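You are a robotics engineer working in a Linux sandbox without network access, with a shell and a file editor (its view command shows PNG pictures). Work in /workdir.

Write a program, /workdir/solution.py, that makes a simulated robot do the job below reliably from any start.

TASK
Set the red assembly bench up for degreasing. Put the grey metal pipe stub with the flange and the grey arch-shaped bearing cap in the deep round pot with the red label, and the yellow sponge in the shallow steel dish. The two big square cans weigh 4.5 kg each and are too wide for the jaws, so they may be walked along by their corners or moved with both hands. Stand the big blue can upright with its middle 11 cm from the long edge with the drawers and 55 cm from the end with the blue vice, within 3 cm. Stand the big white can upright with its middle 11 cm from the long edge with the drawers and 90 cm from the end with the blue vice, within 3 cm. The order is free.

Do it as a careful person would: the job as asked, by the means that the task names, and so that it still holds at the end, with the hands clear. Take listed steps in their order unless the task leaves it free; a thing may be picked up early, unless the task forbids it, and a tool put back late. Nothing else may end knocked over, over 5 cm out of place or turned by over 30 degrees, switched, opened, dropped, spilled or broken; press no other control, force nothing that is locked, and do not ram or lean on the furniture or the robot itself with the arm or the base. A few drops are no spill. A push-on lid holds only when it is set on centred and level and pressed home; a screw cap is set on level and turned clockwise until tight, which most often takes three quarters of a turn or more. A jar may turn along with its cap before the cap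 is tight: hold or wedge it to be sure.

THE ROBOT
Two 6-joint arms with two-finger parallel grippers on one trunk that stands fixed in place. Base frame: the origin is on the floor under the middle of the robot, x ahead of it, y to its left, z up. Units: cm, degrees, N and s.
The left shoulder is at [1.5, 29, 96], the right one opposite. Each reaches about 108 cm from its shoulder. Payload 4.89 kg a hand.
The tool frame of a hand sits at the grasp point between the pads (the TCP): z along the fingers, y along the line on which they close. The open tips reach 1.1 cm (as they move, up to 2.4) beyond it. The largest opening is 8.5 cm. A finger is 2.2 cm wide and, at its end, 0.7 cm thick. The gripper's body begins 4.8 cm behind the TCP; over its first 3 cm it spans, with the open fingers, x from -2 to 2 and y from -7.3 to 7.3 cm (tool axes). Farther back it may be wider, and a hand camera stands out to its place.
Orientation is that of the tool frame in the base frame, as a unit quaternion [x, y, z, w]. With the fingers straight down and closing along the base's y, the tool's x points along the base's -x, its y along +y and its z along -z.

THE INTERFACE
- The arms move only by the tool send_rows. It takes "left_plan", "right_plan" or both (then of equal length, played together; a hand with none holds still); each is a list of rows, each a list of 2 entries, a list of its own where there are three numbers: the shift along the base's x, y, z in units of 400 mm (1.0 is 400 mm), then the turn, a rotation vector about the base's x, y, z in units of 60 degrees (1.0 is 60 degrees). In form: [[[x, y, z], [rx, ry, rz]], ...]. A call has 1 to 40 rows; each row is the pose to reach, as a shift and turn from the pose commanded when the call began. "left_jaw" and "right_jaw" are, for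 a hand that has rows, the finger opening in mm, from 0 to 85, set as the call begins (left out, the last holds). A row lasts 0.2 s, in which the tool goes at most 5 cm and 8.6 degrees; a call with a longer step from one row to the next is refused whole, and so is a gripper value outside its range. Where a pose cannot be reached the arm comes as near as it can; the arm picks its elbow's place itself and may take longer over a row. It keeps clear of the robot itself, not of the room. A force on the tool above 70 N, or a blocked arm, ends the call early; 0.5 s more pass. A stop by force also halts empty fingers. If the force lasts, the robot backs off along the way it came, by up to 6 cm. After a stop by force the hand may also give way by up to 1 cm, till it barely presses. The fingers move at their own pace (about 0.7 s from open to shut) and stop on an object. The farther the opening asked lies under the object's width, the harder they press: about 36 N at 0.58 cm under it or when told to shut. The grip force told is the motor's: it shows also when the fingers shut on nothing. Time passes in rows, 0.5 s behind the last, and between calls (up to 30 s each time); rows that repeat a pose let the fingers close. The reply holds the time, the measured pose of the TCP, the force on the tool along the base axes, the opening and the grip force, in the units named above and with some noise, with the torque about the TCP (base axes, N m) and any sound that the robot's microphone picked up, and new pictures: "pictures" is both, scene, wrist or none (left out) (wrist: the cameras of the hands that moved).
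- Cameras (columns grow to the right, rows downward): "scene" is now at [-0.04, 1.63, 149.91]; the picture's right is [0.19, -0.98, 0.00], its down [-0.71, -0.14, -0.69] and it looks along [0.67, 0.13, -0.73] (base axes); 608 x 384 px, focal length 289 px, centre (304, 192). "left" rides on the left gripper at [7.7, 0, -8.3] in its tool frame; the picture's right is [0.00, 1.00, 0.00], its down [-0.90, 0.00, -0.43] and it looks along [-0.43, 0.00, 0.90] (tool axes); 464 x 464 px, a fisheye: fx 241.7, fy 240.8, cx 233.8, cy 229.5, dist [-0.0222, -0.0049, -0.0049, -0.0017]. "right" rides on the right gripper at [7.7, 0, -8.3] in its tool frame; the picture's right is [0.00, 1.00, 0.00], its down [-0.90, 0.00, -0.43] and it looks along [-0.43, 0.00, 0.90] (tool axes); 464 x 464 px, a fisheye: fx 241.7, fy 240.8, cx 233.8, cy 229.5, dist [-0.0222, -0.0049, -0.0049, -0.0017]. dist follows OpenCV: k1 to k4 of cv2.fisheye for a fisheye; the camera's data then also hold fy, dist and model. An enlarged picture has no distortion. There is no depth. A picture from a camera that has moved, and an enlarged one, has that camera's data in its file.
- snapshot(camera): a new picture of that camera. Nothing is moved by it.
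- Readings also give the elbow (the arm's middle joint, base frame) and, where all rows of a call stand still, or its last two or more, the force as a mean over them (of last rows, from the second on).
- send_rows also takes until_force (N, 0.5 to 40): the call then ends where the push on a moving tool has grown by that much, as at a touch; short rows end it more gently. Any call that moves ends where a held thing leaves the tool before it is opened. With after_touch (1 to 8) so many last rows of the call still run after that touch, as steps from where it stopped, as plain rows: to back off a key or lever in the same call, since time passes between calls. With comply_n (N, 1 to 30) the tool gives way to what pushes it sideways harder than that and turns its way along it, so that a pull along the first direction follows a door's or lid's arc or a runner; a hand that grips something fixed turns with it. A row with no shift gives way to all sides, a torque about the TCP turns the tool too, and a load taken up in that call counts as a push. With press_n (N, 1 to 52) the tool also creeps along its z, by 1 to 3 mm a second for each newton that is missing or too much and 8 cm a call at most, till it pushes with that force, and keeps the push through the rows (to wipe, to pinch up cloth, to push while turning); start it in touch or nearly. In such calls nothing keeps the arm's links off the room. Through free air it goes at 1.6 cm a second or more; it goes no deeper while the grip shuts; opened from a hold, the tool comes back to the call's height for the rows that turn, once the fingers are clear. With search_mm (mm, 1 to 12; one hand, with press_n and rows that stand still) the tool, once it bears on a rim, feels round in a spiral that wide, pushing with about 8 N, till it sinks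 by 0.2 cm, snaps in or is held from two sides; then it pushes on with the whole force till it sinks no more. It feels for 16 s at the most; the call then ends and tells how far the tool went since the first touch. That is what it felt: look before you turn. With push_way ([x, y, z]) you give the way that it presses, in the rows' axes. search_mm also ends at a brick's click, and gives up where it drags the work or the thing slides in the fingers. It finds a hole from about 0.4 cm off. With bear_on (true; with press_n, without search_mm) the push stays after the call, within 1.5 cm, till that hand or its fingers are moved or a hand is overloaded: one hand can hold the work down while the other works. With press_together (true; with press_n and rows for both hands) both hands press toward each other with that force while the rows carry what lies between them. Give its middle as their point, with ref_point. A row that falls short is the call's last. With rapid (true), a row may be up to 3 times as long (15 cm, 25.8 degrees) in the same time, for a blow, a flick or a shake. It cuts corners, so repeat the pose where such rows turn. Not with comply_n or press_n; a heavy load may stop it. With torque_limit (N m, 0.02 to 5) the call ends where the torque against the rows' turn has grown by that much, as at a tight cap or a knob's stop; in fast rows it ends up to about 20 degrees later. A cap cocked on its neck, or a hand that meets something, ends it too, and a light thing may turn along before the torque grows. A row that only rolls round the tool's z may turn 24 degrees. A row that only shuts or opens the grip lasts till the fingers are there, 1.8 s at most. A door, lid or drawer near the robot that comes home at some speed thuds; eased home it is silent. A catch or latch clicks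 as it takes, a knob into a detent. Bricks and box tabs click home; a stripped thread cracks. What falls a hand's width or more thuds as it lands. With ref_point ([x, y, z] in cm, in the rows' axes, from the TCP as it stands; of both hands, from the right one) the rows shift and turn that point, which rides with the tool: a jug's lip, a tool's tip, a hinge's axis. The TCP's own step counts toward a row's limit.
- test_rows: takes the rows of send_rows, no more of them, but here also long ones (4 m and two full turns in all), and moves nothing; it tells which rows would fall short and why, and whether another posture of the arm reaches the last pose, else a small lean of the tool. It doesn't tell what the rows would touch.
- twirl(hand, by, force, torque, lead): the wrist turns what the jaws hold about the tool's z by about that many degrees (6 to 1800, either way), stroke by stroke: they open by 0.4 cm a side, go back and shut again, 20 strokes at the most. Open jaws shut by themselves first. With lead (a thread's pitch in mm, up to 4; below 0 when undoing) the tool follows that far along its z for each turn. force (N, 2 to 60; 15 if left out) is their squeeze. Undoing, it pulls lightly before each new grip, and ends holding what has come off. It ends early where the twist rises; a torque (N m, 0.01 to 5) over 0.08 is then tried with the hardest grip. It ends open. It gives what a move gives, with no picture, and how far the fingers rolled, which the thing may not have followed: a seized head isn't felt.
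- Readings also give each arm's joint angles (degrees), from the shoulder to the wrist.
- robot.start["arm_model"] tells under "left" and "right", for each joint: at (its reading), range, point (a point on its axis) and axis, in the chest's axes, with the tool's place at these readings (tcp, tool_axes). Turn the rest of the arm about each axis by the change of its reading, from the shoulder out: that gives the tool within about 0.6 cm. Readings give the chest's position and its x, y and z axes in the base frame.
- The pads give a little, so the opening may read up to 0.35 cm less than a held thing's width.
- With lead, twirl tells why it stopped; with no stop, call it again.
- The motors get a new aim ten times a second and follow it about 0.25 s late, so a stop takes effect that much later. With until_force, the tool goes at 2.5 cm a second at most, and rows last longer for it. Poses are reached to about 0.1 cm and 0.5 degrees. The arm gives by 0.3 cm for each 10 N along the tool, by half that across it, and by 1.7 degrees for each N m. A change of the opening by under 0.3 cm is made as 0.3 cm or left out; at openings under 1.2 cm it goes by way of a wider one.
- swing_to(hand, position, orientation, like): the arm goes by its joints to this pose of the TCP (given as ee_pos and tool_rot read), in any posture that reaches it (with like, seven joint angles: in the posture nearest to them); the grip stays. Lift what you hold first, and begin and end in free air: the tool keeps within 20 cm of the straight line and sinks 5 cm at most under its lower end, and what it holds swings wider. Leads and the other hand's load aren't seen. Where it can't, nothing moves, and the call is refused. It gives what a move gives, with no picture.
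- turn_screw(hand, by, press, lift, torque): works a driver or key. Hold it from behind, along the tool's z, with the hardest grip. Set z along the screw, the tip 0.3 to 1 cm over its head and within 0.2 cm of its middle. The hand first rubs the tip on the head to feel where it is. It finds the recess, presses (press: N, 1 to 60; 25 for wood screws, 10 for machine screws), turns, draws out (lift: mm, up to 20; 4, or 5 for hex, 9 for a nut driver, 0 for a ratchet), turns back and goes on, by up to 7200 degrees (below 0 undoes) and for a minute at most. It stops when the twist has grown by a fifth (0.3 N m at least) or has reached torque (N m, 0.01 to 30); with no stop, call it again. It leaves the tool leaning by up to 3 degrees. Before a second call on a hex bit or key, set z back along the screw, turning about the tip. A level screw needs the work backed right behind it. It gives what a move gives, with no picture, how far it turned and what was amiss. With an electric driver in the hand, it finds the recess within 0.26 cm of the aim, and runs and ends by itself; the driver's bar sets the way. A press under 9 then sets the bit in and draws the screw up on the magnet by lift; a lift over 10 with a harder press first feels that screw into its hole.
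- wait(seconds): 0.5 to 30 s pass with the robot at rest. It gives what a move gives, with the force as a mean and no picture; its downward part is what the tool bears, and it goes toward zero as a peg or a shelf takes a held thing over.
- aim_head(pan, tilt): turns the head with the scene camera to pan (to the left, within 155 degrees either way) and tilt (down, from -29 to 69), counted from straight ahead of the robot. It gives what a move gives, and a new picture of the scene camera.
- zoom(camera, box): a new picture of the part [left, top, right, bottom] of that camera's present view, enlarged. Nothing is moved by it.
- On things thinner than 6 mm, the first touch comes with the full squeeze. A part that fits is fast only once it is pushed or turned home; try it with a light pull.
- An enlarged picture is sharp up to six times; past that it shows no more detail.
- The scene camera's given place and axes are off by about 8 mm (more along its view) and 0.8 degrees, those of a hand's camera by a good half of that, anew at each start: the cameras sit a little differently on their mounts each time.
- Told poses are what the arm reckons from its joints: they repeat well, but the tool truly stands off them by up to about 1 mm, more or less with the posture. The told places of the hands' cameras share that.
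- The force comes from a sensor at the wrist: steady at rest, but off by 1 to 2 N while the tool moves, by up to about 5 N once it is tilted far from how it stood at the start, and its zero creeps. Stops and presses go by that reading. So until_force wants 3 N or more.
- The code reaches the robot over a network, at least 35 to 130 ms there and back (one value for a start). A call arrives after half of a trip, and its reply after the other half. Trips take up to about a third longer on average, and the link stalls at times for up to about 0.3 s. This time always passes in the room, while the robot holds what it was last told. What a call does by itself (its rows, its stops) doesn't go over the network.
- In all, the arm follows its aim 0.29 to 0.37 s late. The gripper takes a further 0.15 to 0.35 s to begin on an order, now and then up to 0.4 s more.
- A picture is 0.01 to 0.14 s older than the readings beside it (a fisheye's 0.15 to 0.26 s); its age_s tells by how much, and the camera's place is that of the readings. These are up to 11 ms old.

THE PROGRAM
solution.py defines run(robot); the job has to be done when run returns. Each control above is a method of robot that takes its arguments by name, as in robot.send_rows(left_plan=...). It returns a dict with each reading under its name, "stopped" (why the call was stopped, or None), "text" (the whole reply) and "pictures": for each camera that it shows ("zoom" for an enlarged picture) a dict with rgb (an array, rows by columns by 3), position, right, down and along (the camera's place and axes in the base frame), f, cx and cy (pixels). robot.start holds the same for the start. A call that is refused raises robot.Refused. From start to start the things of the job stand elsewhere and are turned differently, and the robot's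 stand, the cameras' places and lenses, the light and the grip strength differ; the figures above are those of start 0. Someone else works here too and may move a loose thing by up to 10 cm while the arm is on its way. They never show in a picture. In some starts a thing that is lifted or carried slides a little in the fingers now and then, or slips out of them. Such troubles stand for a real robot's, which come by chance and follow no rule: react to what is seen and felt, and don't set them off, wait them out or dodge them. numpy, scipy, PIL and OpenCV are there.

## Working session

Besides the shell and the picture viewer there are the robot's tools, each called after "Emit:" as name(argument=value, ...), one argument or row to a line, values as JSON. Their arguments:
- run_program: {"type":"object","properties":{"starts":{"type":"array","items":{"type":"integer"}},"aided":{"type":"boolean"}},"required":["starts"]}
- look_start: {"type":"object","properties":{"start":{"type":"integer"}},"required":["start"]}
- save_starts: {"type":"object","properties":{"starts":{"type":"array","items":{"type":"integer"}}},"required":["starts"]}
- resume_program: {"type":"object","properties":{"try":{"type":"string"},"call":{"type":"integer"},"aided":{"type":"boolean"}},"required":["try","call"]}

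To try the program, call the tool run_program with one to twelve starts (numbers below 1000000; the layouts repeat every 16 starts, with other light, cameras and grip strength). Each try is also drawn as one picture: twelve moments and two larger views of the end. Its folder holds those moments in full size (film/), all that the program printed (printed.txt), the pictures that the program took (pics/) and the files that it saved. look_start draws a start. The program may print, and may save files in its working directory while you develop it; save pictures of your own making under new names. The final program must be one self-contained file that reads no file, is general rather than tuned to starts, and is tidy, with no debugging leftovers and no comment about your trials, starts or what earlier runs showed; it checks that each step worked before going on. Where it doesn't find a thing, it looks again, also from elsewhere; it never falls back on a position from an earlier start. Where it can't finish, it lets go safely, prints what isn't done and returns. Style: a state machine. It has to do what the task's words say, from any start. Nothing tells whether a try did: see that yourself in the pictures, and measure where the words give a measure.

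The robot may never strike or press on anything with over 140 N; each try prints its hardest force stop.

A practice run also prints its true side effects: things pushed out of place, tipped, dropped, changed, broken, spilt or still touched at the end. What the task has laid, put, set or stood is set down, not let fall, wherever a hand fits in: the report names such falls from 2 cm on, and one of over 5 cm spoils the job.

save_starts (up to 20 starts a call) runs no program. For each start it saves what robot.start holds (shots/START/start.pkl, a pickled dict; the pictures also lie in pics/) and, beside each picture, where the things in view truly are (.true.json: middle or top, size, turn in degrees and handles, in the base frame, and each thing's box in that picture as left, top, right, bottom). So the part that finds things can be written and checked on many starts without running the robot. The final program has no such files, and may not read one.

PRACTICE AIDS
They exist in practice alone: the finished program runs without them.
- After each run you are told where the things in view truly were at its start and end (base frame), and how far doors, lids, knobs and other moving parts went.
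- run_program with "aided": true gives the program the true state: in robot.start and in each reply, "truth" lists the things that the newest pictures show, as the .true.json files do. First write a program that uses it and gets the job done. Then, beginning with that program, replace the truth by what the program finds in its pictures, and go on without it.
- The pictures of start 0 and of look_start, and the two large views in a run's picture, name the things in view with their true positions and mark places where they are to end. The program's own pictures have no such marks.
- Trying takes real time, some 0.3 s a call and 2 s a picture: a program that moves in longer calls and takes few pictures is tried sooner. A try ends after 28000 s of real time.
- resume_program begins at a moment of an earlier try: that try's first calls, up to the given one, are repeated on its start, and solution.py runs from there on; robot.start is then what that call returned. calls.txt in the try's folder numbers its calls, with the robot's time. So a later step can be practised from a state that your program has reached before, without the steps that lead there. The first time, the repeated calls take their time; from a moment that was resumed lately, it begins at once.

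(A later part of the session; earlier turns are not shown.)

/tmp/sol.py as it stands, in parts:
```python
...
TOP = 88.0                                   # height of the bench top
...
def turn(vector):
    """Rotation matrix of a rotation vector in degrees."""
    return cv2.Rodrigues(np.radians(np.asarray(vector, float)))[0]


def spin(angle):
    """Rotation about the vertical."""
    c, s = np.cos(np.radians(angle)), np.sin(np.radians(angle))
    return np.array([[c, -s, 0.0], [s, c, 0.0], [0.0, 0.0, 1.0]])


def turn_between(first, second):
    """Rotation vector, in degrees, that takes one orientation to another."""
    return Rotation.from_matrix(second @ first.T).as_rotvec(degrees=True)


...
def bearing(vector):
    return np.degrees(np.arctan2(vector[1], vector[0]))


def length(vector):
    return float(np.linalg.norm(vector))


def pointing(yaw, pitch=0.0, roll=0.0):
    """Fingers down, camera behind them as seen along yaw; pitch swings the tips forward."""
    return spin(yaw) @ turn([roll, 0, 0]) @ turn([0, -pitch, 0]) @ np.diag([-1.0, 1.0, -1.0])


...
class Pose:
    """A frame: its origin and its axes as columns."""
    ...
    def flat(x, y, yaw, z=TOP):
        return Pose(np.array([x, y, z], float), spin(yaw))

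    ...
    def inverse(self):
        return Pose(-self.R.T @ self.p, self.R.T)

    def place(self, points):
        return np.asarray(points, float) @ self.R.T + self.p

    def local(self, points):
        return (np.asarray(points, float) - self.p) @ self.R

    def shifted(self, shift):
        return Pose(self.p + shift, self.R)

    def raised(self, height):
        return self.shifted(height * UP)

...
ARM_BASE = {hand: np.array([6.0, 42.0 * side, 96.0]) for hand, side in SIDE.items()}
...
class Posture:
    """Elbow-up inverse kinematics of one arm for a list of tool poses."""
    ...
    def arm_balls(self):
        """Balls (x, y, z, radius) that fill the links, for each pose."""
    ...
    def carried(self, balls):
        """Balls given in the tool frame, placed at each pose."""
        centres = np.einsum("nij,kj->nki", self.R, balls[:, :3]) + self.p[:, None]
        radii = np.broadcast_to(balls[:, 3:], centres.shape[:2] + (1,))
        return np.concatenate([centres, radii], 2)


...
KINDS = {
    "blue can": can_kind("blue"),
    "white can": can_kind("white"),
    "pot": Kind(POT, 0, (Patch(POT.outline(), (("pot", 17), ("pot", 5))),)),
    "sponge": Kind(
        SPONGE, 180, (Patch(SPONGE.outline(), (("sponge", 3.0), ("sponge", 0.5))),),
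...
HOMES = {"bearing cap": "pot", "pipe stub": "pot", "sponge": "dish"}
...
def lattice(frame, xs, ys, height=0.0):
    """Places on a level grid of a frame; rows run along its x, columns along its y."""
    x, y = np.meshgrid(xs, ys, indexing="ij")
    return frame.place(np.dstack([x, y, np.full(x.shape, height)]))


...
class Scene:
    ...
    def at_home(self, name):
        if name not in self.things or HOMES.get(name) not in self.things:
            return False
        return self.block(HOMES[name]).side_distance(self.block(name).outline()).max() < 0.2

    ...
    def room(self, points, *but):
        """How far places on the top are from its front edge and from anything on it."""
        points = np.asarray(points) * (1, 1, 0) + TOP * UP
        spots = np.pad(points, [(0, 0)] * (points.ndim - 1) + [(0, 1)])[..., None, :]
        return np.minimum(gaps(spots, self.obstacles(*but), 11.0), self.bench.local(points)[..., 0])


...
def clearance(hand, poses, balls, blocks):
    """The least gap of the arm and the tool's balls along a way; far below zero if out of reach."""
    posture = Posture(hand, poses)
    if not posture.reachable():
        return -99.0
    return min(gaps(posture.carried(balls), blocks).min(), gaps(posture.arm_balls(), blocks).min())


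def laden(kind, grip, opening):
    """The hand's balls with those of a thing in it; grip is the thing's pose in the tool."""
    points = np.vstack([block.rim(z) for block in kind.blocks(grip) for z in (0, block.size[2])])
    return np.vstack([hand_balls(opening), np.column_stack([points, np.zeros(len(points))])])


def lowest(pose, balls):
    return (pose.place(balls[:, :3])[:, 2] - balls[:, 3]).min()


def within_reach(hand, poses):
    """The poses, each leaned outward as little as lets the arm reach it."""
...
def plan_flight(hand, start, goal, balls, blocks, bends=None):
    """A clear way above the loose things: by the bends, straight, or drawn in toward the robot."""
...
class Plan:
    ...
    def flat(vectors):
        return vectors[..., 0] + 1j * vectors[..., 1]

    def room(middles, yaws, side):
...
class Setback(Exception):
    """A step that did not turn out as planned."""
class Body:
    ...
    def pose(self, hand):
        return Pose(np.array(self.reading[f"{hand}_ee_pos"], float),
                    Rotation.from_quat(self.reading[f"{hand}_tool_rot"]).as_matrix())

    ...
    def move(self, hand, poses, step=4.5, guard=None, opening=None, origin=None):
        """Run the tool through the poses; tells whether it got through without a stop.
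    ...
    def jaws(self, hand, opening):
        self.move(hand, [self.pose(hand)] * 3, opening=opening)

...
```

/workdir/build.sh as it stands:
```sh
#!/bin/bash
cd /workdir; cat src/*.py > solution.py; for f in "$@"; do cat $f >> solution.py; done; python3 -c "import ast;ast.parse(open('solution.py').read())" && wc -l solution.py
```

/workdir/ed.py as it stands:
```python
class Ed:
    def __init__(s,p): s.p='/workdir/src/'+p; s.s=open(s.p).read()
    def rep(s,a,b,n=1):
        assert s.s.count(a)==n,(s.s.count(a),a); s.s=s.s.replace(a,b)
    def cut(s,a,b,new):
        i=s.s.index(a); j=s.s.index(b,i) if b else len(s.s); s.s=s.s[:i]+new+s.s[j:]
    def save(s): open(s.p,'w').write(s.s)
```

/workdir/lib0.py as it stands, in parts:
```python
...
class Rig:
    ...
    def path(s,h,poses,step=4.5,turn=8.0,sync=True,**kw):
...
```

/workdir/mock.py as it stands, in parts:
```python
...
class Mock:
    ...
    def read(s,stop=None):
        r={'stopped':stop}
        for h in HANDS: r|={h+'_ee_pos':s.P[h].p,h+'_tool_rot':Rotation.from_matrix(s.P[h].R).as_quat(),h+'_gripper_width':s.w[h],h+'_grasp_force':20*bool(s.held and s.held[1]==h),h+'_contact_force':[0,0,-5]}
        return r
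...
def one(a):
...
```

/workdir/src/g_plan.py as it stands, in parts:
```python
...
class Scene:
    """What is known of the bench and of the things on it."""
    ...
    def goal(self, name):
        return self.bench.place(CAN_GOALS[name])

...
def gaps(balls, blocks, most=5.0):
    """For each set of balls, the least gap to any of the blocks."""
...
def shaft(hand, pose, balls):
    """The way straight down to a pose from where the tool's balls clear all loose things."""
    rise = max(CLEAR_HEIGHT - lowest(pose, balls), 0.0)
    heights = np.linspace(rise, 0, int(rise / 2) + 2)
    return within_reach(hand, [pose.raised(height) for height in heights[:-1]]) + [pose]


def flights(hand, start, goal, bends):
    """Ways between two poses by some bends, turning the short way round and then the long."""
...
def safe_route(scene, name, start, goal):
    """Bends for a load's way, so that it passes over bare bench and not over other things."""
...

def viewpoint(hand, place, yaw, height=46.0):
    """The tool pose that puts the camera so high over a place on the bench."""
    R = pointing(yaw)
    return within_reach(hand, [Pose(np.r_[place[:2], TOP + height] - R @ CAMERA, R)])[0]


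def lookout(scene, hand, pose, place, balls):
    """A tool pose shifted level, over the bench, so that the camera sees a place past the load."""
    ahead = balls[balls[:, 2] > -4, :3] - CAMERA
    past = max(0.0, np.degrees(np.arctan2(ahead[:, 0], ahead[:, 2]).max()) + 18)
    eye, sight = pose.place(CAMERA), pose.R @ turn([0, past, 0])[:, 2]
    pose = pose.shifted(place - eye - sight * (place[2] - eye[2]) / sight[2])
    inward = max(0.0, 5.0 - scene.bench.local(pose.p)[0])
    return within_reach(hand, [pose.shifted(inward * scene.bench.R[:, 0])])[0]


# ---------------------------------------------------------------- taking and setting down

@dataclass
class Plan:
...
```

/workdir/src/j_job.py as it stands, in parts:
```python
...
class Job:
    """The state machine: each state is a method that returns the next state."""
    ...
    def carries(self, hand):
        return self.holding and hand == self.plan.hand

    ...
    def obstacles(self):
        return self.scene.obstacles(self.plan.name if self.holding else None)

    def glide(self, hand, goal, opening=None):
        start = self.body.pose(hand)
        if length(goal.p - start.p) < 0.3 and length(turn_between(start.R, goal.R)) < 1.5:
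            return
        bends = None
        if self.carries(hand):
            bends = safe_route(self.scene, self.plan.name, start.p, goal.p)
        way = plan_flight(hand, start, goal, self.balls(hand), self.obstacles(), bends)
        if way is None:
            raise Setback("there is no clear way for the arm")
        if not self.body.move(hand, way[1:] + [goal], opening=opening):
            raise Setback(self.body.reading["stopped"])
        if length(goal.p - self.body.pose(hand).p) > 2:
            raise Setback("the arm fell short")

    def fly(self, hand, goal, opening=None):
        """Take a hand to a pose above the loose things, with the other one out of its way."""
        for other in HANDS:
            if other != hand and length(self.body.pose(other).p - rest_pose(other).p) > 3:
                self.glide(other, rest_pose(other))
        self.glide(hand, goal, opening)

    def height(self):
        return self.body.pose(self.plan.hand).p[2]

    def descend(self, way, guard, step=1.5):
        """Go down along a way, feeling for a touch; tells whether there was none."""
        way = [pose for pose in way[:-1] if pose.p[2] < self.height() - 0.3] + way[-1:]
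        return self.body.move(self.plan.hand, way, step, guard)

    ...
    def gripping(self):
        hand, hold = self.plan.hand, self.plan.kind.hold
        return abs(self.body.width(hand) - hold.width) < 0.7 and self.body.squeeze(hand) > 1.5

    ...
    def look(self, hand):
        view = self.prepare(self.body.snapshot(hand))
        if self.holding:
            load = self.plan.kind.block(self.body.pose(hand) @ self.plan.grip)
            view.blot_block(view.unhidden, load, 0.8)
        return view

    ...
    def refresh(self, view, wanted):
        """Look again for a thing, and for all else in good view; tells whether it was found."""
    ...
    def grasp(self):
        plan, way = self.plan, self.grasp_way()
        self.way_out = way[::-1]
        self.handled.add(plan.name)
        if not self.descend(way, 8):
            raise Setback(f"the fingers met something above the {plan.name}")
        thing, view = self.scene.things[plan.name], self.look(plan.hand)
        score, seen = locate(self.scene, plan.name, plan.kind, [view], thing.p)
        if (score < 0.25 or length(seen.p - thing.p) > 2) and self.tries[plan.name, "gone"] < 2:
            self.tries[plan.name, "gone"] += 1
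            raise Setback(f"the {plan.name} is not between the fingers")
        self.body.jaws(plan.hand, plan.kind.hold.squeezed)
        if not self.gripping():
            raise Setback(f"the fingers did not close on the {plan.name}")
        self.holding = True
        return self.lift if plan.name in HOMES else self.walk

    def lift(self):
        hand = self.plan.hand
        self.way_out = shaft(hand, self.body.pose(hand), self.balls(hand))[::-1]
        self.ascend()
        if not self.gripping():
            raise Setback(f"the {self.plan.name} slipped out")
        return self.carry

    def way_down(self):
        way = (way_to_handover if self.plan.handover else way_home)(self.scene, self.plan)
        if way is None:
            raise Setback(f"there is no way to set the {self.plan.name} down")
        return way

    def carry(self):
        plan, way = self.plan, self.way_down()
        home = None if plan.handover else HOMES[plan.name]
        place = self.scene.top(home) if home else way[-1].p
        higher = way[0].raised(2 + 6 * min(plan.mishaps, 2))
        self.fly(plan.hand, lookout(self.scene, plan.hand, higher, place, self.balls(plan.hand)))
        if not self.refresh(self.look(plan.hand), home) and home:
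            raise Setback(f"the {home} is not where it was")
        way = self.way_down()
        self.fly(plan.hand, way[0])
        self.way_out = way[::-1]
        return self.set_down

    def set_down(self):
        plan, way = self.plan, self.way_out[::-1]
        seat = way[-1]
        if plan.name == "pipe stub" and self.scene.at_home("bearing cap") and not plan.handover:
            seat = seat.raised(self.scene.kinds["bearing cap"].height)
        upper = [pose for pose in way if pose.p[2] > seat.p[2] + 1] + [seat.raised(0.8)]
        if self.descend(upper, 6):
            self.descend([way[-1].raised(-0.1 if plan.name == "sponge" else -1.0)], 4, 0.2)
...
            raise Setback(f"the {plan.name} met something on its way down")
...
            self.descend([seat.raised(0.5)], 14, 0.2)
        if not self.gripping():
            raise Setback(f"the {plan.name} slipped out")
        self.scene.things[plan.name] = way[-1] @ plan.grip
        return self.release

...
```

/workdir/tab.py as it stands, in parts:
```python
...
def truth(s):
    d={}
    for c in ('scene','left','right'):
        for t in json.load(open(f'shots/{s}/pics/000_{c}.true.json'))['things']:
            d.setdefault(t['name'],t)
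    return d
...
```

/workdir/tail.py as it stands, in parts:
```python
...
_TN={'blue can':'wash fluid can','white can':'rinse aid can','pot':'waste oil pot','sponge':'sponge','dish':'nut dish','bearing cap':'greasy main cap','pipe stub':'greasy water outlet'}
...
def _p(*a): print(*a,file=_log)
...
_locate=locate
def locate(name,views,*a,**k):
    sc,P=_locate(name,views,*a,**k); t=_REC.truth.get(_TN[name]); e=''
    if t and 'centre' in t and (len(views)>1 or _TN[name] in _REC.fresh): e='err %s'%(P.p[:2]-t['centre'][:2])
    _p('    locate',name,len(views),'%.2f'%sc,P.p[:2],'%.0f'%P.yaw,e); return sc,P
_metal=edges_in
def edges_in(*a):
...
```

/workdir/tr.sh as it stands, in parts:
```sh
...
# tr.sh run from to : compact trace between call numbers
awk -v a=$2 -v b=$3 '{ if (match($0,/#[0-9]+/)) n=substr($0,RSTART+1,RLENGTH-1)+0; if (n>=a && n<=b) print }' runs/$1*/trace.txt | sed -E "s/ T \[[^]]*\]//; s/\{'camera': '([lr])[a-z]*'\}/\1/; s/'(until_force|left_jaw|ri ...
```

```bash
cd /workdir; python3 - <<'E'
from ed import Ed
e=Ed('j_job.py')
e.rep('''        if self.height() > seat.p[2] + 3 + plan.mishaps:
            raise Setback(f"the {plan.name} met something on its way down")
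        if self.height() > seat.p[2] + 0.8:      # it has turned in the fingers
            self.descend([seat.raised(0.5)], 14, 0.2)
        if not self.gripping():
            raise Setback(f"the {plan.name} slipped out")
''','''        if not self.gripping():
            raise Setback(f"the {plan.name} slipped out")
        if self.height() > seat.p[2] + 3 + plan.mishaps:
            raise Setback(f"the {plan.name} met something on its way down")
        if self.height() > seat.p[2] + 0.8:               # it has turned in the fingers
            self.descend([seat.raised(0.5)], 14, 0.2)
''')
e.save()
E
cat > /tmp/a.py <<'E'
import sys; sys.path.insert(0,'/workdir')
from mock import *
for a in ((14,114,.6),(14,214,.6)):
    r=one(a); print(r[3][-4:],r[4])
E
export OMP_NUM_THREADS=1; python3 /tmp/a.py
cat > tail_topple.py <<'E'

# ======== development: lay each small thing down in its fallen form once, then let the job go on
_done=set(); _carry=Job.carry
def carry(self):
    p=self.plan
    if p.name in _done: return _carry(self)
    _done.add(p.name); b=self.body; sc=self.scene
    spots=lattice(sc.bench,np.arange(8.,30),np.arange(-120.,-10)).reshape(-1,3)
    far=np.linalg.norm(spots-ARM_BASE[p.hand],axis=1)
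    balls=self.balls(p.hand); best=None
    for k in np.argsort(-(sc.room(spots,p.name)-(far-70).clip(0)))[:60:3]:
        for yaw in range(0,360,30):
            for ang in (65,-65):
                T=Pose(spots[k],spin(yaw)@turn([ang,0,0])); tool=T@p.grip.inverse()
                tool=tool.raised(TOP+0.6-lowest(tool,laden(p.kind,p.grip,p.kind.hold.loosened[0])))
                way=[tool.raised(h) for h in np.linspace(28,0,12)]
                g=clearance(p.hand,way,laden(p.kind,p.grip,8.),self.obstacles())
                if g>1 and plan_flight(p.hand,b.pose(p.hand),way[0],balls,self.obstacles()) and (best is None or g>best[0]): best=(g,way,T)
        if best and best[0]>2.5: break
    if best is None: _p('    no topple pose'); return _carry(self)
    g,way,T=best; _p('    topple at',T.p,g)
    self.fly(p.hand,way[0]); self.descend(way,6); b.jaws(p.hand,p.kind.hold.loosened[-1]+1); self.holding=False
    z=b.pose(p.hand).R[:,2]; b.move(p.hand,[b.pose(p.hand).shifted(-4*z),way[0].shifted(-4*z)])
    sc.things[p.name]=Pose.flat(*T.p[:2],0); self.way_out=[]
    P=b.pose(p.hand); self.glide(p.hand,within_reach(p.hand,[Pose(np.r_[P.p[:2],TOP+36],pointing(bearing(-P.R[:,0])))])[0])
    return self.inspect
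carry.__name__='carry'; Job.carry=carry
Job.undone=lambda self,t=1.3:[n for n in HOMES if not self.scene.at_home(n)]
E
python3 - <<'E'
s=open('/workdir/tail.py').read()
a=s.index('def locate('); b=s.index('_metal=edges_in')
s=s[:a]+'''def locate(scene,name,kind,views,*a,**k):
    sc,P=_locate(scene,name,kind,views,*a,**k); t=_REC.truth.get(_TN[name]); e=''
    if t and 'centre' in t and (len(views)>1 or _TN[name] in _REC.fresh): e='err %s z%.1f'%(P.p[:2]-t['centre'][:2],t['centre'][2]-TOP)
    _p('    locate',name+'*'*(kind is not KINDS[name]),len(views),'%.2f'%sc,P.p[:2],'%.0f'%P.yaw,e); return sc,P
'''+s[b:]
open('/workdir/tail.py','w').write(s)
E
./build.sh tail.py tail_topple.py
```

```text
['drop bearing cap [ 10. -27.]', 'drop bearing cap [  7. -37.]', 'drop bearing cap [  6. -30.]', 'drop bearing cap [ 34. -49.]'] {'carry: there is no clear way for the arm': 6, 'Not done: the bearing cap.': 1}
['drop pipe stub* [ 13. -37.]', 'drop pipe stub [ 16. -29.]', 'drop pipe stub* [ 10. -31.]', 'drop pipe stub [ 11. -44.]'] {'carry: there is no clear way for the arm': 6, 'set_down: the bearing cap slipped out': 1}
1666 solution.py
```

Emit:
run_program(
  starts=[130,131,137],
  aided=true,
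)

```text
start 130: the program ran to its end; ended at 372 s after 127 calls; force stops 0; side effects: none; picture: runs/020_start130/film.png
truly, at the start (base frame, cm): greasy water outlet middle [58.2, 10.5, 91.0], turned -37.0 degrees; waste oil pot middle [78.5, 49.7, 96.5], turned 106.0 degrees; greasy main cap middle [59.7, 26.8, 89.1], turned 146.0 degrees; sponge middle [63.5, -18.1, 89.6]; nut dish middle [84.0, -26.3, 89.2], turned -14.0 degrees; wash fluid can middle [78.2, 8.0, 99.7], turned -180.0 degrees; assembly bench top top [87.0, -25.0, 88.0], turned -90.0 degrees; rinse aid can middle [84.5, -7.0, 99.7], turned -180.0 degrees; blue vice screw middle [48.8, 63.5, 96.1], turned to 864.0 degrees (shut 0.0, open 5760.0)
truly, at the end (base frame, cm): waste oil pot middle [78.5, 49.7, 96.5], turned 106.0 degrees; sponge middle [83.8, -26.1, 89.9]; nut dish middle [84.0, -26.3, 89.2], turned -14.0 degrees; wash fluid can middle [78.2, 8.0, 99.7], turned -180.0 degrees; assembly bench top top [87.0, -25.0, 88.0], turned -90.0 degrees; rinse aid can middle [84.5, -7.0, 99.7], turned -180.0 degrees; blue vice screw middle [48.8, 63.5, 96.1], turned to 864.0 degrees (shut 0.0, open 5760.0)
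truly, parts that move: blue vice screw turns from 0 (shut) to 5760 (open) degrees: 864 at the start, 864 to 864 on the way, 864 at the end; vacuum tester clamp slides from 0 (shut) to 71 (open) mm: 0 at the start, 0 to 0 on the way, 0 at the end; blanking clamp lever turns from 0 (shut) to 90 (open) degrees: 0 at the start, 0 to 0 on the way, 0 at the end; sprung blanking pad slides from 0 (shut) to 9 (open) mm: -0 at the start, -0 to -0 on the way, -0 at the end; blue vice jaw slides from 0 (shut) to 80 (open) mm: 12 at the start, 12 to 12 on the way, 12 at the end; vacuum pump switch turns from 0 (shut) to 90 (open) degrees: 0 at the start, 0 to 0 on the way, 0 at the end; torque zero key slides from 0 (shut) to 4 (open) mm: -0 at the start, -0 to -0 on the way, -0 at the end; packer lever turns from 0 (shut) to 80 (open) degrees: -0 at the start, -0 to -0 on the way, -0 at the end

start 131: the program ran to its end; ended at 375 s after 129 calls; force stops 0; side effects: none; picture: runs/020_start131/film.png
truly, at the start (base frame, cm): greasy water outlet middle [68.1, -1.8, 91.0], turned -167.0 degrees; waste oil pot middle [86.9, 62.5, 96.5], turned -4.0 degrees; greasy main cap middle [61.6, 25.8, 89.1], turned -71.0 degrees; sponge middle [74.4, -44.4, 89.6]; nut dish middle [62.6, -42.7, 89.2], turned 94.0 degrees; wash fluid can middle [79.0, 12.0, 99.7], turned -180.0 degrees; assembly bench top top [92.0, -30.0, 88.0], turned -90.0 degrees; rinse aid can middle [86.2, -3.2, 99.7], turned -180.0 degrees
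truly, at the end (base frame, cm): waste oil pot middle [86.9, 62.5, 96.5], turned -4.0 degrees; sponge middle [62.7, -42.4, 89.9]; nut dish middle [62.6, -42.7, 89.2], turned 94.0 degrees; wash fluid can middle [79.0, 12.0, 99.7], turned -180.0 degrees; assembly bench top top [92.0, -30.0, 88.0], turned -90.0 degrees; rinse aid can middle [86.2, -3.2, 99.7], turned -180.0 degrees; blue vice screw middle [53.7, 58.5, 96.1], turned to 864.0 degrees (shut 0.0, open 5760.0)
truly, parts that move: vacuum tester clamp slides from 0 (shut) to 71 (open) mm: 0 at the start, 0 to 0 on the way, 0 at the end; blanking clamp lever turns from 0 (shut) to 90 (open) degrees: 0 at the start, 0 to 0 on the way, 0 at the end; sprung blanking pad slides from 0 (shut) to 9 (open) mm: -0 at the start, -0 to -0 on the way, -0 at the end; vacuum pump switch turns from 0 (shut) to 90 (open) degrees: 0 at the start, 0 to 0 on the way, 0 at the end; blue vice jaw slides from 0 (shut) to 80 (open) mm: 12 at the start, 12 to 12 on the way, 12 at the end; blue vice screw turns from 0 (shut) to 5760 (open) degrees: 864 at the start, 864 to 864 on the way, 864 at the end; packer lever turns from 0 (shut) to 80 (open) degrees: -0 at the start, -0 to -0 on the way, -0 at the end; heater start key slides from 0 (shut) to 4 (open) mm: -0 at the start, -0 to -0 on the way, -0 at the end

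start 137: the program ran to its end; ended at 541 s after 226 calls; force stops 0; side effects: bench sponge tipped; bench sponge on the floor; bench sponge was dropped, not set down; picture: runs/020_start137/film.png
truly, at the start (base frame, cm): greasy water outlet middle [60.0, -16.8, 91.0], turned 151.0 degrees; waste oil pot middle [83.0, 28.7, 96.5], turned 94.0 degrees; greasy main cap middle [56.8, 19.4, 89.1], turned 89.0 degrees; sponge middle [72.9, -46.7, 89.6]; nut dish middle [56.6, -48.6, 89.2], turned -96.0 degrees; wash fluid can middle [75.7, 1.4, 99.7], turned -180.0 degrees; rinse aid can middle [73.9, -31.3, 99.7], turned -180.0 degrees
truly, at the end (base frame, cm): greasy water outlet middle [83.5, 28.6, 93.6], turned 139.0 degrees; waste oil pot middle [83.0, 28.7, 96.5], turned 94.0 degrees; greasy main cap middle [84.3, 29.4, 89.5], turned -40.0 degrees; sponge middle [22.4, -42.5, 1.6]; nut dish middle [56.6, -48.6, 89.2], turned -96.0 degrees; wash fluid can middle [75.7, 1.4, 99.7], turned -180.0 degrees; assembly bench top top [87.0, -35.0, 88.0], turned -90.0 degrees; rinse aid can middle [73.9, -31.3, 99.7], turned -180.0 degrees; blue vice screw middle [48.7, 53.5, 96.1], turned to 864.0 degrees (shut 0.0, open 5760.0)
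truly, parts that move: vacuum tester clamp slides from 0 (shut) to 71 (open) mm: 0 at the start, 0 to 0 on the way, 0 at the end; blanking clamp lever turns from 0 (shut) to 90 (open) degrees: 0 at the start, 0 to 0 on the way, 0 at the end; sprung blanking pad slides from 0 (shut) to 9 (open) mm: -0 at the start, -0 to -0 on the way, -0 at the end; vacuum pump switch turns from 0 (shut) to 90 (open) degrees: 0 at the start, 0 to 0 on the way, 0 at the end; blue vice jaw slides from 0 (shut) to 80 (open) mm: 12 at the start, 12 to 12 on the way, 12 at the end; blue vice screw turns from 0 (shut) to 5760 (open) degrees: 864 at the start, 864 to 864 on the way, 864 at the end; packer lever turns from 0 (shut) to 80 (open) degrees: -0 at the start, -0 to -0 on the way, -0 at the end; heater setting dial turns from 0 (shut) to 120 (open) degrees: 0 at the start, 0 to 0 on the way, 0 at the end
Not done: the sponge.
```

```bash
cd /workdir; for s in 130 131 137; do echo == $s; sed -n '/STATE choose/,$p' runs/020_start$s/trace.txt | grep -E 'topple|\*|!!|metal|plan |_jaw.: (0|23|44)[.}]|until_force.: (4|14)' | sed -E "s/ T \[[^]]*\]//; s/stopped in row/ST/" | cut -c1-125 | head -34; done
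```

```text
== 130
    plan bearing cap left False () cpu 0.6
  #21 t53 l n3 {'left_jaw': 0} [60.59, 27.79, 90.84] F [0.5, -1.6, 0.5] w 2.52 45.5 
    topple at [64.78 27.92 88.  ] 5.0
    plan bearing cap left False () cpu 0.6
  #36 t105 l n3 {'left_jaw': 0} [65.08, 27.94, 90.87] F [0.5, -0.5, 1.9] w 2.52 45.0 
  #43 t129 l n9 {'until_force': 4} [78.36, 49.95, 91.28] F [-0.4, -0.6, -3.8] w 2.52 45.1 ST 6 (left hand): the force on the 
    metal 42.400000000000006
    plan pipe stub left False () cpu 0.2
  #53 t153 l n3 {'left_jaw': 0} [58.38, 10.31, 93.46] F [-0.9, -0.7, 0.9] w 3.39 44.8 
    topple at [70.79 26.92 88.  ] 5.0
    plan pipe stub left False () cpu 0.2
  #68 t203 l n3 {'left_jaw': 0} [72.25, 26.11, 93.53] F [-0.9, 0.1, 1.2] w 3.39 44.6 
  #75 t226 l n21 {'until_force': 4} [78.38, 50.06, 96.13] F [0.3, -0.9, -1.1] w 3.39 45.0 ST 7 (left hand): the force on the 
    metal 90.4
    plan sponge right False () cpu 0.3
  #87 t257 r n3 {'right_jaw': 44.0} [63.55, -17.97, 91.34] F [0.1, -0.5, 4.6] w 4.59 7.0 
    topple at [ 65.84 -36.08  88.  ] 5.0
    plan sponge right False () cpu 0.2
  #103 t308 r n3 {'right_jaw': 44.0} [66.45, -37.49, 91.39] F [0.5, -0.3, 4.3] w 4.56 7.0 
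  #109 t330 r n5 {'until_force': 4} [83.75, -26.11, 91.84] F [0.1, -0.5, 2.9] w 4.56 6.0 ST 5 (right hand): the force on the 
== 131
    plan bearing cap left False () cpu 1.1
  #20 t50 l n3 {'left_jaw': 0} [60.6, 25.07, 90.77] F [-1.2, -0.8, 0.5] w 2.52 30.5 
    topple at [70.82 42.17 88.  ] 5.0
    plan bearing cap left False () cpu 1.1
  #36 t104 l n3 {'left_jaw': 0} [71.86, 42.26, 90.8] F [-1.6, 0.1, 1.0] w 2.52 31.1 
  #44 t134 l n10 {'until_force': 4} [86.56, 62.31, 91.22] F [0.4, 0.5, -4.4] w 2.52 31.0 ST 8 (left hand): the force on the t
    metal 33.800000000000004
    plan pipe stub left False () cpu 0.4
  #55 t160 l n3 {'left_jaw': 0} [68.17, -1.31, 93.43] F [-0.4, 0.4, 1.7] w 3.41 30.4 
    topple at [73.83 37.17 88.  ] 5.0
    plan pipe stub left False () cpu 0.2
  #69 t204 l n3 {'left_jaw': 0} [76.43, 38.17, 93.45] F [-0.1, 0.6, 0.8] w 3.41 30.6 
  #76 t229 l n20 {'until_force': 4} [87.07, 62.66, 96.05] F [-0.1, 0.2, -1.3] w 3.41 30.7 ST 7 (left hand): the force on the 
    metal 88.80000000000001
    plan sponge right False () cpu 0.2
  #88 t260 r n3 {'right_jaw': 44.0} [74.75, -46.71, 91.37] F [0.1, 0.5, 3.6] w 4.52 7.0 
    topple at [ 67.98 -18.84  88.  ] 5.0
    plan sponge right False () cpu 0.4
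  #104 t312 r n3 {'right_jaw': 44.0} [66.77, -17.05, 91.37] F [0.2, 0.2, 3.9] w 4.39 7.7 
  #111 t334 r n5 {'until_force': 4} [62.68, -42.45, 91.86] F [0.1, 0.4, 2.2] w 4.36 6.7 ST 5 (right hand): the force on the t
== 137
    plan bearing cap left False () cpu 0.5
    plan bearing cap left False () cpu 0.6
  #26 t58 l n3 {'left_jaw': 0} [57.97, 18.95, 90.85] F [1.2, 0.3, 1.6] w 2.52 21.7 
    topple at [64.87 19.78 88.  ] 5.0
    plan bearing cap left False () cpu 0.6
    plan bearing cap left False () cpu 0.6
  #40 t101 l n3 {'left_jaw': 0} [66.0, 19.5, 90.86] F [-0.2, 0.0, 1.6] w 2.52 21.5 
  #48 t131 l n10 {'until_force': 4} [83.17, 28.57, 91.28] F [0.7, 0.1, -3.9] w 2.52 21.8 ST 7 (left hand): the force on the t
    metal 37.4
    plan pipe stub left False () cpu 0.3
  #59 t158 l n3 {'left_jaw': 0} [60.33, -17.0, 93.45] F [-0.3, -0.6, 0.9] w 3.4 22.4 
    topple at [63.85 36.78 88.  ] 5.0
    plan pipe stub left False () cpu 0.2
  #73 t206 l n3 {'left_jaw': 0} [65.97, 36.43, 93.48] F [0.1, -0.2, 0.4] w 3.4 21.9 
  #79 t226 l n21 {'until_force': 4} [83.32, 28.79, 96.11] F [0.3, -0.1, -1.5] w 3.4 21.6 ST 7 (left hand): the force on the t
    metal 80.2
    plan sponge right False () cpu 0.3
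  #91 t256 r n3 {'right_jaw': 44.0} [72.88, -47.03, 91.81] F [-0.3, -0.3, 3.5] w 4.68 5.4 
    topple at [65.91 -8.22 88.  ] 5.0
    locate sponge* 1 0.41 [78.24  5.81] 117 err [55.84 48.31] z-86.4
    locate sponge* 7 0.43 [ 83.   -53.08] 158 err [ 60.6  -10.58] z-86.4
    locate sponge* 13 0.51 [71.82 54.55] 90 err [49.42 97.05] z-86.4
    locate sponge* 7 0.44 [ 61.33 -55.98] 0 err [ 38.93 -13.48] z-86.4
    locate sponge* 13 0.51 [71.71 54.41] 90 err [49.31 96.91] z-86.4
    locate sponge* 7 0.43 [ 61.33 -55.98] 2 err [ 38.93 -13.48] z-86.4
    locate sponge* 13 0.52 [71.82 54.55] 90 err [49.42 97.05] z-86.4
```

```bash
cd /workdir; sed -i 's/for ang in (65,-65):/for ang in ((92,-92) if p.name=="pipe stub" else (82,-82)):/; s/np.arange(8.,30),np.arange(-120.,-10)/np.arange(16.,30),np.arange(-120.,-10)/; s/\[:60:3\]/[:150:4]/' tail_topple.py; ./build.sh tail.py tail_topple.py
```

```text
1666 solution.py
```

Emit:
run_program(
  starts=[146,147],
  aided=true,
)

```text
start 146: the program ran to its end; ended at 528 s after 214 calls; force stops 0; side effects: main cap on the floor; picture: runs/021_start146/film.png
truly, at the start (base frame, cm): greasy water outlet middle [58.2, 10.5, 91.0], turned -37.0 degrees; waste oil pot middle [78.5, 49.7, 96.5], turned 106.0 degrees; greasy main cap middle [59.7, 26.9, 89.1], turned 146.0 degrees; sponge middle [63.5, -18.1, 89.6]; nut dish middle [84.0, -26.3, 89.2], turned -14.0 degrees; wash fluid can middle [78.2, 8.0, 99.7], turned -180.0 degrees; assembly bench top top [87.0, -25.0, 88.0], turned -90.0 degrees; rinse aid can middle [84.5, -7.0, 99.7], turned -180.0 degrees
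truly, at the end (base frame, cm): waste oil pot middle [78.5, 49.7, 96.5], turned 106.0 degrees; greasy main cap middle [27.4, 10.8, 2.6], turned 63.0 degrees; sponge middle [84.0, -26.2, 89.9]; nut dish middle [84.0, -26.3, 89.2], turned -14.0 degrees; wash fluid can middle [78.2, 8.0, 99.7], turned -180.0 degrees; assembly bench top top [87.0, -25.0, 88.0], turned -90.0 degrees; rinse aid can middle [84.5, -7.0, 99.7], turned -180.0 degrees; blue vice screw middle [48.7, 63.5, 96.1], turned to 864.0 degrees (shut 0.0, open 5760.0)
truly, parts that move: vacuum tester clamp slides from 0 (shut) to 71 (open) mm: 0 at the start, 0 to 0 on the way, 0 at the end; blanking clamp lever turns from 0 (shut) to 90 (open) degrees: 0 at the start, 0 to 0 on the way, 0 at the end; sprung blanking pad slides from 0 (shut) to 9 (open) mm: -0 at the start, -0 to -0 on the way, -0 at the end; blue vice jaw slides from 0 (shut) to 80 (open) mm: 12 at the start, 12 to 12 on the way, 12 at the end; blue vice screw turns from 0 (shut) to 5760 (open) degrees: 864 at the start, 864 to 864 on the way, 864 at the end; vacuum pump switch turns from 0 (shut) to 90 (open) degrees: 0 at the start, 0 to 0 on the way, 0 at the end; torque zero key slides from 0 (shut) to 4 (open) mm: -0 at the start, -0 to -0 on the way, -0 at the end; packer lever turns from 0 (shut) to 80 (open) degrees: -0 at the start, -0 to -0 on the way, -0 at the end
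lift: stopped in row 8 (left hand): the held thing left the tool; the commanded pose is now the measured one
Not done: the bearing cap.

start 147: the program ran to its end; ended at 559 s after 218 calls; force stops 0; side effects: main cap on the floor; picture: runs/021_start147/film.png
truly, at the start (base frame, cm): greasy water outlet middle [68.1, -1.8, 91.0], turned -167.0 degrees; waste oil pot middle [86.9, 62.5, 96.5], turned -4.0 degrees; greasy main cap middle [61.6, 25.8, 89.1], turned -71.0 degrees; sponge middle [74.4, -44.4, 89.6]; nut dish middle [62.6, -42.7, 89.2], turned 94.0 degrees; wash fluid can middle [79.0, 12.0, 99.7], turned -180.0 degrees; assembly bench top top [92.0, -30.0, 88.0], turned -90.0 degrees; rinse aid can middle [86.2, -3.2, 99.7], turned -180.0 degrees
truly, at the end (base frame, cm): waste oil pot middle [86.9, 62.5, 96.5], turned -4.0 degrees; greasy main cap middle [64.2, 74.3, 1.1], turned 0.0 degrees; sponge middle [62.7, -42.7, 89.9]; nut dish middle [62.6, -42.7, 89.2], turned 94.0 degrees; wash fluid can middle [79.0, 12.0, 99.7], turned -180.0 degrees; assembly bench top top [92.0, -30.0, 88.0], turned -90.0 degrees; rinse aid can middle [86.2, -3.2, 99.7], turned -180.0 degrees; blue vice screw middle [53.7, 58.6, 96.2], turned to 866.7 degrees (shut 0.0, open 5760.0)
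truly, parts that move: vacuum tester clamp slides from 0 (shut) to 71 (open) mm: 0 at the start, 0 to 0 on the way, 0 at the end; blanking clamp lever turns from 0 (shut) to 90 (open) degrees: 0 at the start, 0 to 0 on the way, 0 at the end; sprung blanking pad slides from 0 (shut) to 9 (open) mm: -0 at the start, -0 to -0 on the way, -0 at the end; vacuum pump switch turns from 0 (shut) to 90 (open) degrees: 0 at the start, 0 to 0 on the way, 0 at the end; blue vice jaw slides from 0 (shut) to 80 (open) mm: 12 at the start, 12 to 12 on the way, 12 at the end; blue vice screw turns from 0 (shut) to 5760 (open) degrees: 864 at the start, 864 to 866.7 on the way, 866.7 at the end; packer lever turns from 0 (shut) to 80 (open) degrees: -0 at the start, -0 to -0 on the way, -0 at the end; heater start key slides from 0 (shut) to 4 (open) mm: -0 at the start, -0 to -0 on the way, -0 at the end
Not done: the bearing cap.
```

```bash
cd /workdir; for s in 146 147; do echo == $s; sed -n '/STATE choose/,$p' runs/021_start$s/trace.txt | grep -E 'topple|\*|!!|metal|plan |_jaw.: (0|23|44)[.}]|until_force.: (4|14)' | sed -E "s/ T \[[^]]*\]//; s/stopped in row/ST/" | cut -c1-115 | head -40; done
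```

```text
== 146
    plan bearing cap left False () cpu 0.6
    plan bearing cap left False () cpu 0.6
  #22 t53 l n3 {'left_jaw': 0} [60.55, 27.89, 90.86] F [0.6, -0.6, 0.2] w 2.55 20.4 
  !! Setback('ST 8 (left hand): the held thing left the tool; the commanded pose is now the measured one')
    locate bearing cap* 1 0.38 [56.32 13.74] 170 err [28.92  2.94] z-85.4
    metal 0.0
    locate bearing cap* 6 0.34 [56.57  9.67] 108 err [29.17 -1.13] z-85.4
    locate bearing cap* 12 0.34 [56.57  9.67] 108 err [29.17 -1.13] z-85.4
    plan pipe stub left False () cpu 0.8
  #63 t142 l n3 {'left_jaw': 0} [58.39, 10.3, 93.47] F [0.8, 0.0, 0.0] w 3.41 20.4 
    topple at [73.8  29.93 88.  ] 5.0
    plan pipe stub left False () cpu 0.8
  #78 t188 l n3 {'left_jaw': 0} [68.47, 24.15, 93.46] F [0.7, -0.3, 0.5] w 3.41 20.8 
  #85 t213 l n9 {'until_force': 4} [78.84, 49.25, 94.12] F [0.1, -0.4, -2.0] w 3.37 19.8 ST 6 (left hand): the forc
    metal 71.2
    plan sponge right False () cpu 0.3
  #97 t242 r n3 {'right_jaw': 44.0} [63.59, -17.79, 91.4] F [-0.5, -0.5, 4.0] w 4.64 6.5 
    topple at [ 68.07 -36.09  88.  ] 5.0
    plan sponge right False () cpu 0.2
  #112 t292 r n3 {'right_jaw': 44.0} [68.38, -36.77, 91.29] F [-0.4, -0.3, 4.0] w 4.64 6.9 
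  #118 t313 r n5 {'until_force': 4} [83.85, -26.27, 91.84] F [-0.3, -0.3, 2.4] w 4.6 6.8 ST 5 (right hand): the for
    locate bearing cap* 6 0.45 [ 79.02 -52.93] 3 err [ 51.62 -63.73] z-85.4
    locate bearing cap* 12 0.46 [ 65.24 -47.1 ] 0 err [ 37.84 -57.9 ] z-85.4
    locate bearing cap* 6 0.46 [ 62.25 -46.37] 0 err [ 34.85 -57.17] z-85.4
    locate bearing cap* 12 0.45 [ 65.24 -46.98] 0 err [ 37.84 -57.78] z-85.4
== 147
    plan bearing cap left False () cpu 1.1
  #20 t50 l n3 {'left_jaw': 0} [60.55, 25.03, 90.82] F [-0.9, -0.7, -0.9] w 2.53 41.4 
    topple at [74.02 43.01 88.  ] 5.0
    locate bearing cap* 1 0.34 [85.68 54.13] -3 err [ 21.48 -20.17] z-86.9
    locate bearing cap* 1 0.36 [67.07 53.86] 18 err [  2.87 -20.44] z-86.9
    metal 2.8000000000000003
    locate bearing cap* 6 0.33 [66.26 -0.75] 49 err [  2.06 -75.05] z-86.9
    locate bearing cap* 12 0.32 [66.44 -0.41] 49 err [  2.24 -74.71] z-86.9
    plan pipe stub left False () cpu 1.7
  #67 t166 l n3 {'left_jaw': 0} [68.33, -1.51, 93.54] F [-0.2, -0.4, -0.2] w 3.41 42.1 
    topple at [73.02 30.01 88.  ] 5.0
    plan pipe stub left False () cpu 1.4
  #83 t217 l n3 {'left_jaw': 0} [75.25, 33.36, 93.45] F [0.3, -0.9, -0.2] w 3.41 41.5 
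  #89 t242 l n10 {'until_force': 4} [87.22, 62.82, 93.88] F [1.0, -0.8, -2.7] w 3.41 41.2 ST 8 (left hand): the for
    metal 67.60000000000001
    plan sponge right False () cpu 0.2
  #102 t274 r n3 {'right_jaw': 44.0} [74.71, -44.13, 91.91] F [2.3, 0.1, 3.7] w 4.51 5.7 
    topple at [ 73.02 -24.99  88.  ] 5.0
    plan sponge right False () cpu 0.2
  #115 t317 r n3 {'right_jaw': 44.0} [75.7, -26.19, 91.31] F [0.4, -0.1, 4.6] w 4.55 7.1 
  #122 t341 r n5 {'until_force': 4} [62.76, -42.75, 91.82] F [0.6, 0.2, 3.4] w 4.51 6.8 ST 5 (right hand): the forc
    locate bearing cap* 6 0.45 [ 83.77 -57.99] 3 err [  19.57 -132.29] z-86.9
    locate bearing cap* 12 0.38 [83.82 -9.49] -2 err [ 19.62 -83.79] z-86.9
    locate bearing cap* 6 0.40 [ 70.25 -51.25] -0 err [   6.05 -125.55] z-86.9
    locate bearing cap* 12 0.43 [75.66 18.51] 1 err [ 11.46 -55.79] z-86.9
```

```bash
cd /workdir; python3 - <<'E'
from ed import Ed
e=Ed('g_plan.py')
e.rep('def viewpoint(','''def lowered(hand, way, balls, blocks, most):
    """A way that keeps low for as long as it stays well clear, so that a load cannot fall far."""
    drops = np.zeros(len(way))
    for drop in np.arange(2.0, most, 2.0):
        posture = Posture(hand, [pose.raised(-drop) for pose in way])
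        tool = posture.carried(balls)
        gap = np.minimum.reduce([gaps(tool, blocks), gaps(posture.arm_balls(), blocks),
                                 (tool[..., 2] - tool[..., 3]).min(1) - TOP])
        drops[posture.fits & (gap > 3) & (drops == drop - 2)] = drop
    drops[-1] = 0
    rows = np.arange(len(way))
    climbs = 4.0 * (rows - rows[:, None] - 1).clip(0)        # it begins to rise in good time
    return [pose.raised(-drop) for pose, drop in zip(way, (drops + climbs).min(1))]


def viewpoint(''')
e.save()
e=Ed('j_job.py')
e.cut('    def glide(self','        if length(goal.p - self.body','''    def way_to(self, hand, goal):
        """A clear way for a hand; a load goes over bare bench, and low unless that went wrong."""
        here, balls, blocks = self.body.pose(hand), self.balls(hand), self.obstacles()
        if not self.carries(hand):
            return plan_flight(hand, here, goal, balls, blocks)
        rise = shaft(hand, here, balls)[::-1]
        bends = safe_route(self.scene, self.plan.name, here.p, goal.p)
        way = plan_flight(hand, rise[-1], goal, balls, blocks, bends)
        if way and not self.plan.mishaps:
            way = lowered(hand, way, balls, blocks, rise[-1].p[2] - here.p[2])
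        return way and [pose for pose in rise if pose.p[2] < way[0].p[2] - 1] + way

    def glide(self, hand, goal, opening=None):
        here = self.body.pose(hand)
        if length(goal.p - here.p) < 0.3 and length(turn_between(here.R, goal.R)) < 1.5:
            return
        way = self.way_to(hand, goal)
        if way is None:
            raise Setback("there is no clear way for the arm")
        if not self.body.move(hand, way[1:] + [goal], opening=opening):
            raise Setback(self.body.reading["stopped"])
''')
e.rep('''        self.holding = True
        return self.lift if plan.name in HOMES else self.walk
''','''        self.holding, self.way_out = True, []
        return self.carry if plan.name in HOMES else self.walk
''')
e.cut('    def lift(self):','    def way_down','')
e.rep('''        if not self.refresh(self.look(plan.hand), home) and home:
''','''        if not self.gripping():
            raise Setback(f"the {plan.name} slipped out")
        if not self.refresh(self.look(plan.hand), home) and home:
''')
e.save()
E
cat > /tmp/a.py <<'E'
import sys; sys.path.insert(0,'/workdir')
from mock import *
pf=sol.plan_flight; shown=[0]
def plan_flight(hand,start,goal,balls,blocks,bends=None):
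    w=pf(hand,start,goal,balls,blocks,bends)
    if w is None and shown[0]<2:
        shown[0]+=1; print(hand,start.p,bearing(-start.R[:,0]),goal.p,bearing(-goal.R[:,0]))
        for way in flights(hand,start,goal,[]):
            P=Posture(hand,way); print('  roll',P.roll[[0,-1]],np.abs(P.roll).max(),'slack',P.slack.min(),'unfit',np.flatnonzero(~P.fits),len(way),gaps(P.carried(balls),blocks).min(),gaps(P.arm_balls(),blocks).min())
    return w
sol.plan_flight=plan_flight
lw=sol.lowered
def lowered(hand,way,*a):
    w=lw(hand,way,*a)
    if len(w)>8 and shown[0]==0: print('  z',[round(p.p[2]-TOP) for p in w])
    return w
sol.lowered=lowered
for a in ((0,0,0),(14,114,.6),(14,214,.6)):
    shown[0]=0; r=one(a); print(a,r[1],r[3][-3:],r[4])
E
export OMP_NUM_THREADS=1; python3 /tmp/a.py | cut -c1-200 | tail -40
```

```text
(0, 0, 0) [] [] {'  z [27, 27, 27, 28, 28, 28, 28, 28, 28, 28, 28, 28, 28, 29, 29, 29, 29, 29, 29, 31, 31]': 1, '  z [16, 20, 24, 28, 28, 28, 28, 28, 29, 29, 29, 29, 29, 29, 29, 29, 31, 31, 31, 31, 31
(14, 114, 0.6) [] ['drop bearing cap [ 23. -21.]', 'fell in pot', 'drop bearing cap [  7. -38.]'] {'  z [25, 25, 26, 26, 26, 26, 26, 26, 26, 26, 27, 27, 27, 27, 27, 31, 31]': 1, '  z [31, 31, 31, 31, 
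(14, 214, 0.6) [] ['drop sponge [  22. -102.]', 'drop sponge [ 23. -97.]', 'drop sponge [ 20. -96.]'] {'  z [27, 27, 28, 28, 28, 28, 28, 28, 28, 28, 29, 29, 29, 29, 29, 31, 31]': 1, 'left [ 64.91 -26.
```

```bash
cd /workdir; cat > /tmp/a.py <<'E'
import sys; sys.path.insert(0,'/workdir')
from mock import *
O=sys.stderr
pf=sol.plan_flight; shown=[0]
def plan_flight(hand,start,goal,balls,blocks,bends=None):
    w=pf(hand,start,goal,balls,blocks,bends)
    if w is None and shown[0]<1:
        shown[0]+=1; print(hand,start.p,bearing(-start.R[:,0]),goal.p,bearing(-goal.R[:,0]),file=O)
        for way in flights(hand,start,goal,[]):
            P=Posture(hand,way); print('  roll',P.roll[[0,-1]],'slack %.1f'%P.slack.min(),'unfit',np.flatnonzero(~P.fits),len(way),'%.1f %.1f'%(gaps(P.carried(balls),blocks).min(),gaps(P.arm_balls(),blocks).min()),file=O)
    return w
sol.plan_flight=plan_flight
lw=sol.lowered
def lowered(hand,way,balls,*a):
    w=lw(hand,way,balls,*a)
    if len(w)>8 and V: print('  z',*[round(lowest(p,balls)-TOP) for p in w],file=O)
    return w
sol.lowered=lowered
V=1
for a in ((0,0,0),(2,0,0),(3,0,0),(9,0,0),(13,0,0)): print(a,file=O); one(a)
V=0; r=one((14,214,.6)); print(r[4])
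E
export OMP_NUM_THREADS=1; python3 /tmp/a.py 2>&1 | cut -c1-200 | tail -40
```

```text
(0, 0, 0)
  z 24 25 25 25 25 25 25 25 24 24 24 24 24 24 24 25 25 25 25 27 27
  z 10 14 18 22 22 22 22 22 22 22 22 22 22 22 22 22 24 24 24 24 24 25 25 25 25 25 27 27
  z 14 15 15 15 15 16 20 24 28 28
(2, 0, 0)
  z 4 4 8 12 16 18 18 18 20 20 20 20 21 23 27 27
  z 6 10 10 10 10 10 10 11 13 17 19 19 19 21 21 21 24 28 28
  z 4 5 5 5 5 5 5 7 11 15 19 23 27 27
(3, 0, 0)
  z 4 4 4 4 4 4 4 4 4 4 4 4 4 4 4 4 4 4 4 4 6 10 14 14 14 16 16 16 17 17 19 19 20 20 24 28 28
  z 18 22 24 24 24 24 24 24 24 24 24 24 24 24 24 24 24 24 25 25 25 25 25 25 25 25 25 25 25 25 25 26 26 26 28 28
(9, 0, 0)
  z 7 11 11 15 20 20 20 20 21 21 21 21 22 24 28 28
  z 4 5 5 5 5 9 11 11 11 11 12 16 20 24 28 28
(13, 0, 0)
  z 14 14 19 22 24 24 24 24 24 24 24 24 24 24 24 24 26 26
  z 4 4 6 10 10 14 19 23 23 23 23 23 23 23 23 23 24 24 24 24 24 24 28 28
  z 4 5 5 5 5 5 5 5 5 6 6 6 8 12 16 20 24 28 28
left [ 64.91 -26.64 117.82] 166.82326054089555 [ 62.37 -27.97 119.82] -53.61396202196583
  roll [-156.31   -5.97] slack -0.7 unfit [22] 23 5.0 5.0
  roll [-156.31   -5.97] slack -0.7 unfit [ 3  4 31] 32 4.6 5.0
{'carry: there is no clear way for the arm': 6, 'set_down: the pipe stub slipped out': 1, 'set_down: the sponge slipped out': 1}
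```

```bash
cd /workdir; python3 - <<'E'
from ed import Ed
e=Ed('g_plan.py')
e.cut('''    pose = pose.shifted(place - eye''','''

# ---------------------------------------------------------------- taking''','''    shift = place - eye - sight * (place[2] - eye[2]) / sight[2]
    shift += max(0.0, 5.0 - scene.bench.local(pose.p + shift)[0]) * scene.bench.R[:, 0]
    poses = within_reach(hand, [pose.shifted(share * shift) for share in (1, 0.7, 0.4, 0)])
    return poses[int(np.argmax(Posture(hand, poses).fits))]
''')
e.save()
E
cat > tail_handled.py <<'E'

# ======== development: begin after a fall
_init=Job.__init__
def __init__(self,robot):
    _init(self,robot); self.handled={'pipe stub'}
Job.__init__=__init__
_fb=Job.find_bench
def find_bench(self):
    self.body.views
    self.scene=Scene(Pose.flat(47,75,0)); return self.survey
find_bench.__name__='find_bench'; Job.find_bench=find_bench
E
export OMP_NUM_THREADS=1; NP=2 timeout 500 python3 mock.py 0.3 5:7 2>&1 | grep -v "^([0-9, .]*)  \[\] .*{'set_down: the [a-z ]* slipped out': [0-9]}" | cut -c1-300; ./build.sh tail.py tail_handled.py; sed -n 58,62p runs/019_start112/calls.txt | cut -c1-100
```

```text
(12, 612, 0.3) BAD ['pipe stub'] 146 ['drop pipe stub* [ 12. -36.]', 'drop pipe stub* [ 22. -18.]'] {'Not done: the pipe stub.': 1} 13s
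failed 1 of 32 rows over cans [   3. 2362.]
1668 solution.py
58 153.6 s send_rows
59 155.6 s send_rows
60 157.2 s send_rows
61 157.3 s snapshot
62 161.5 s send_rows
```

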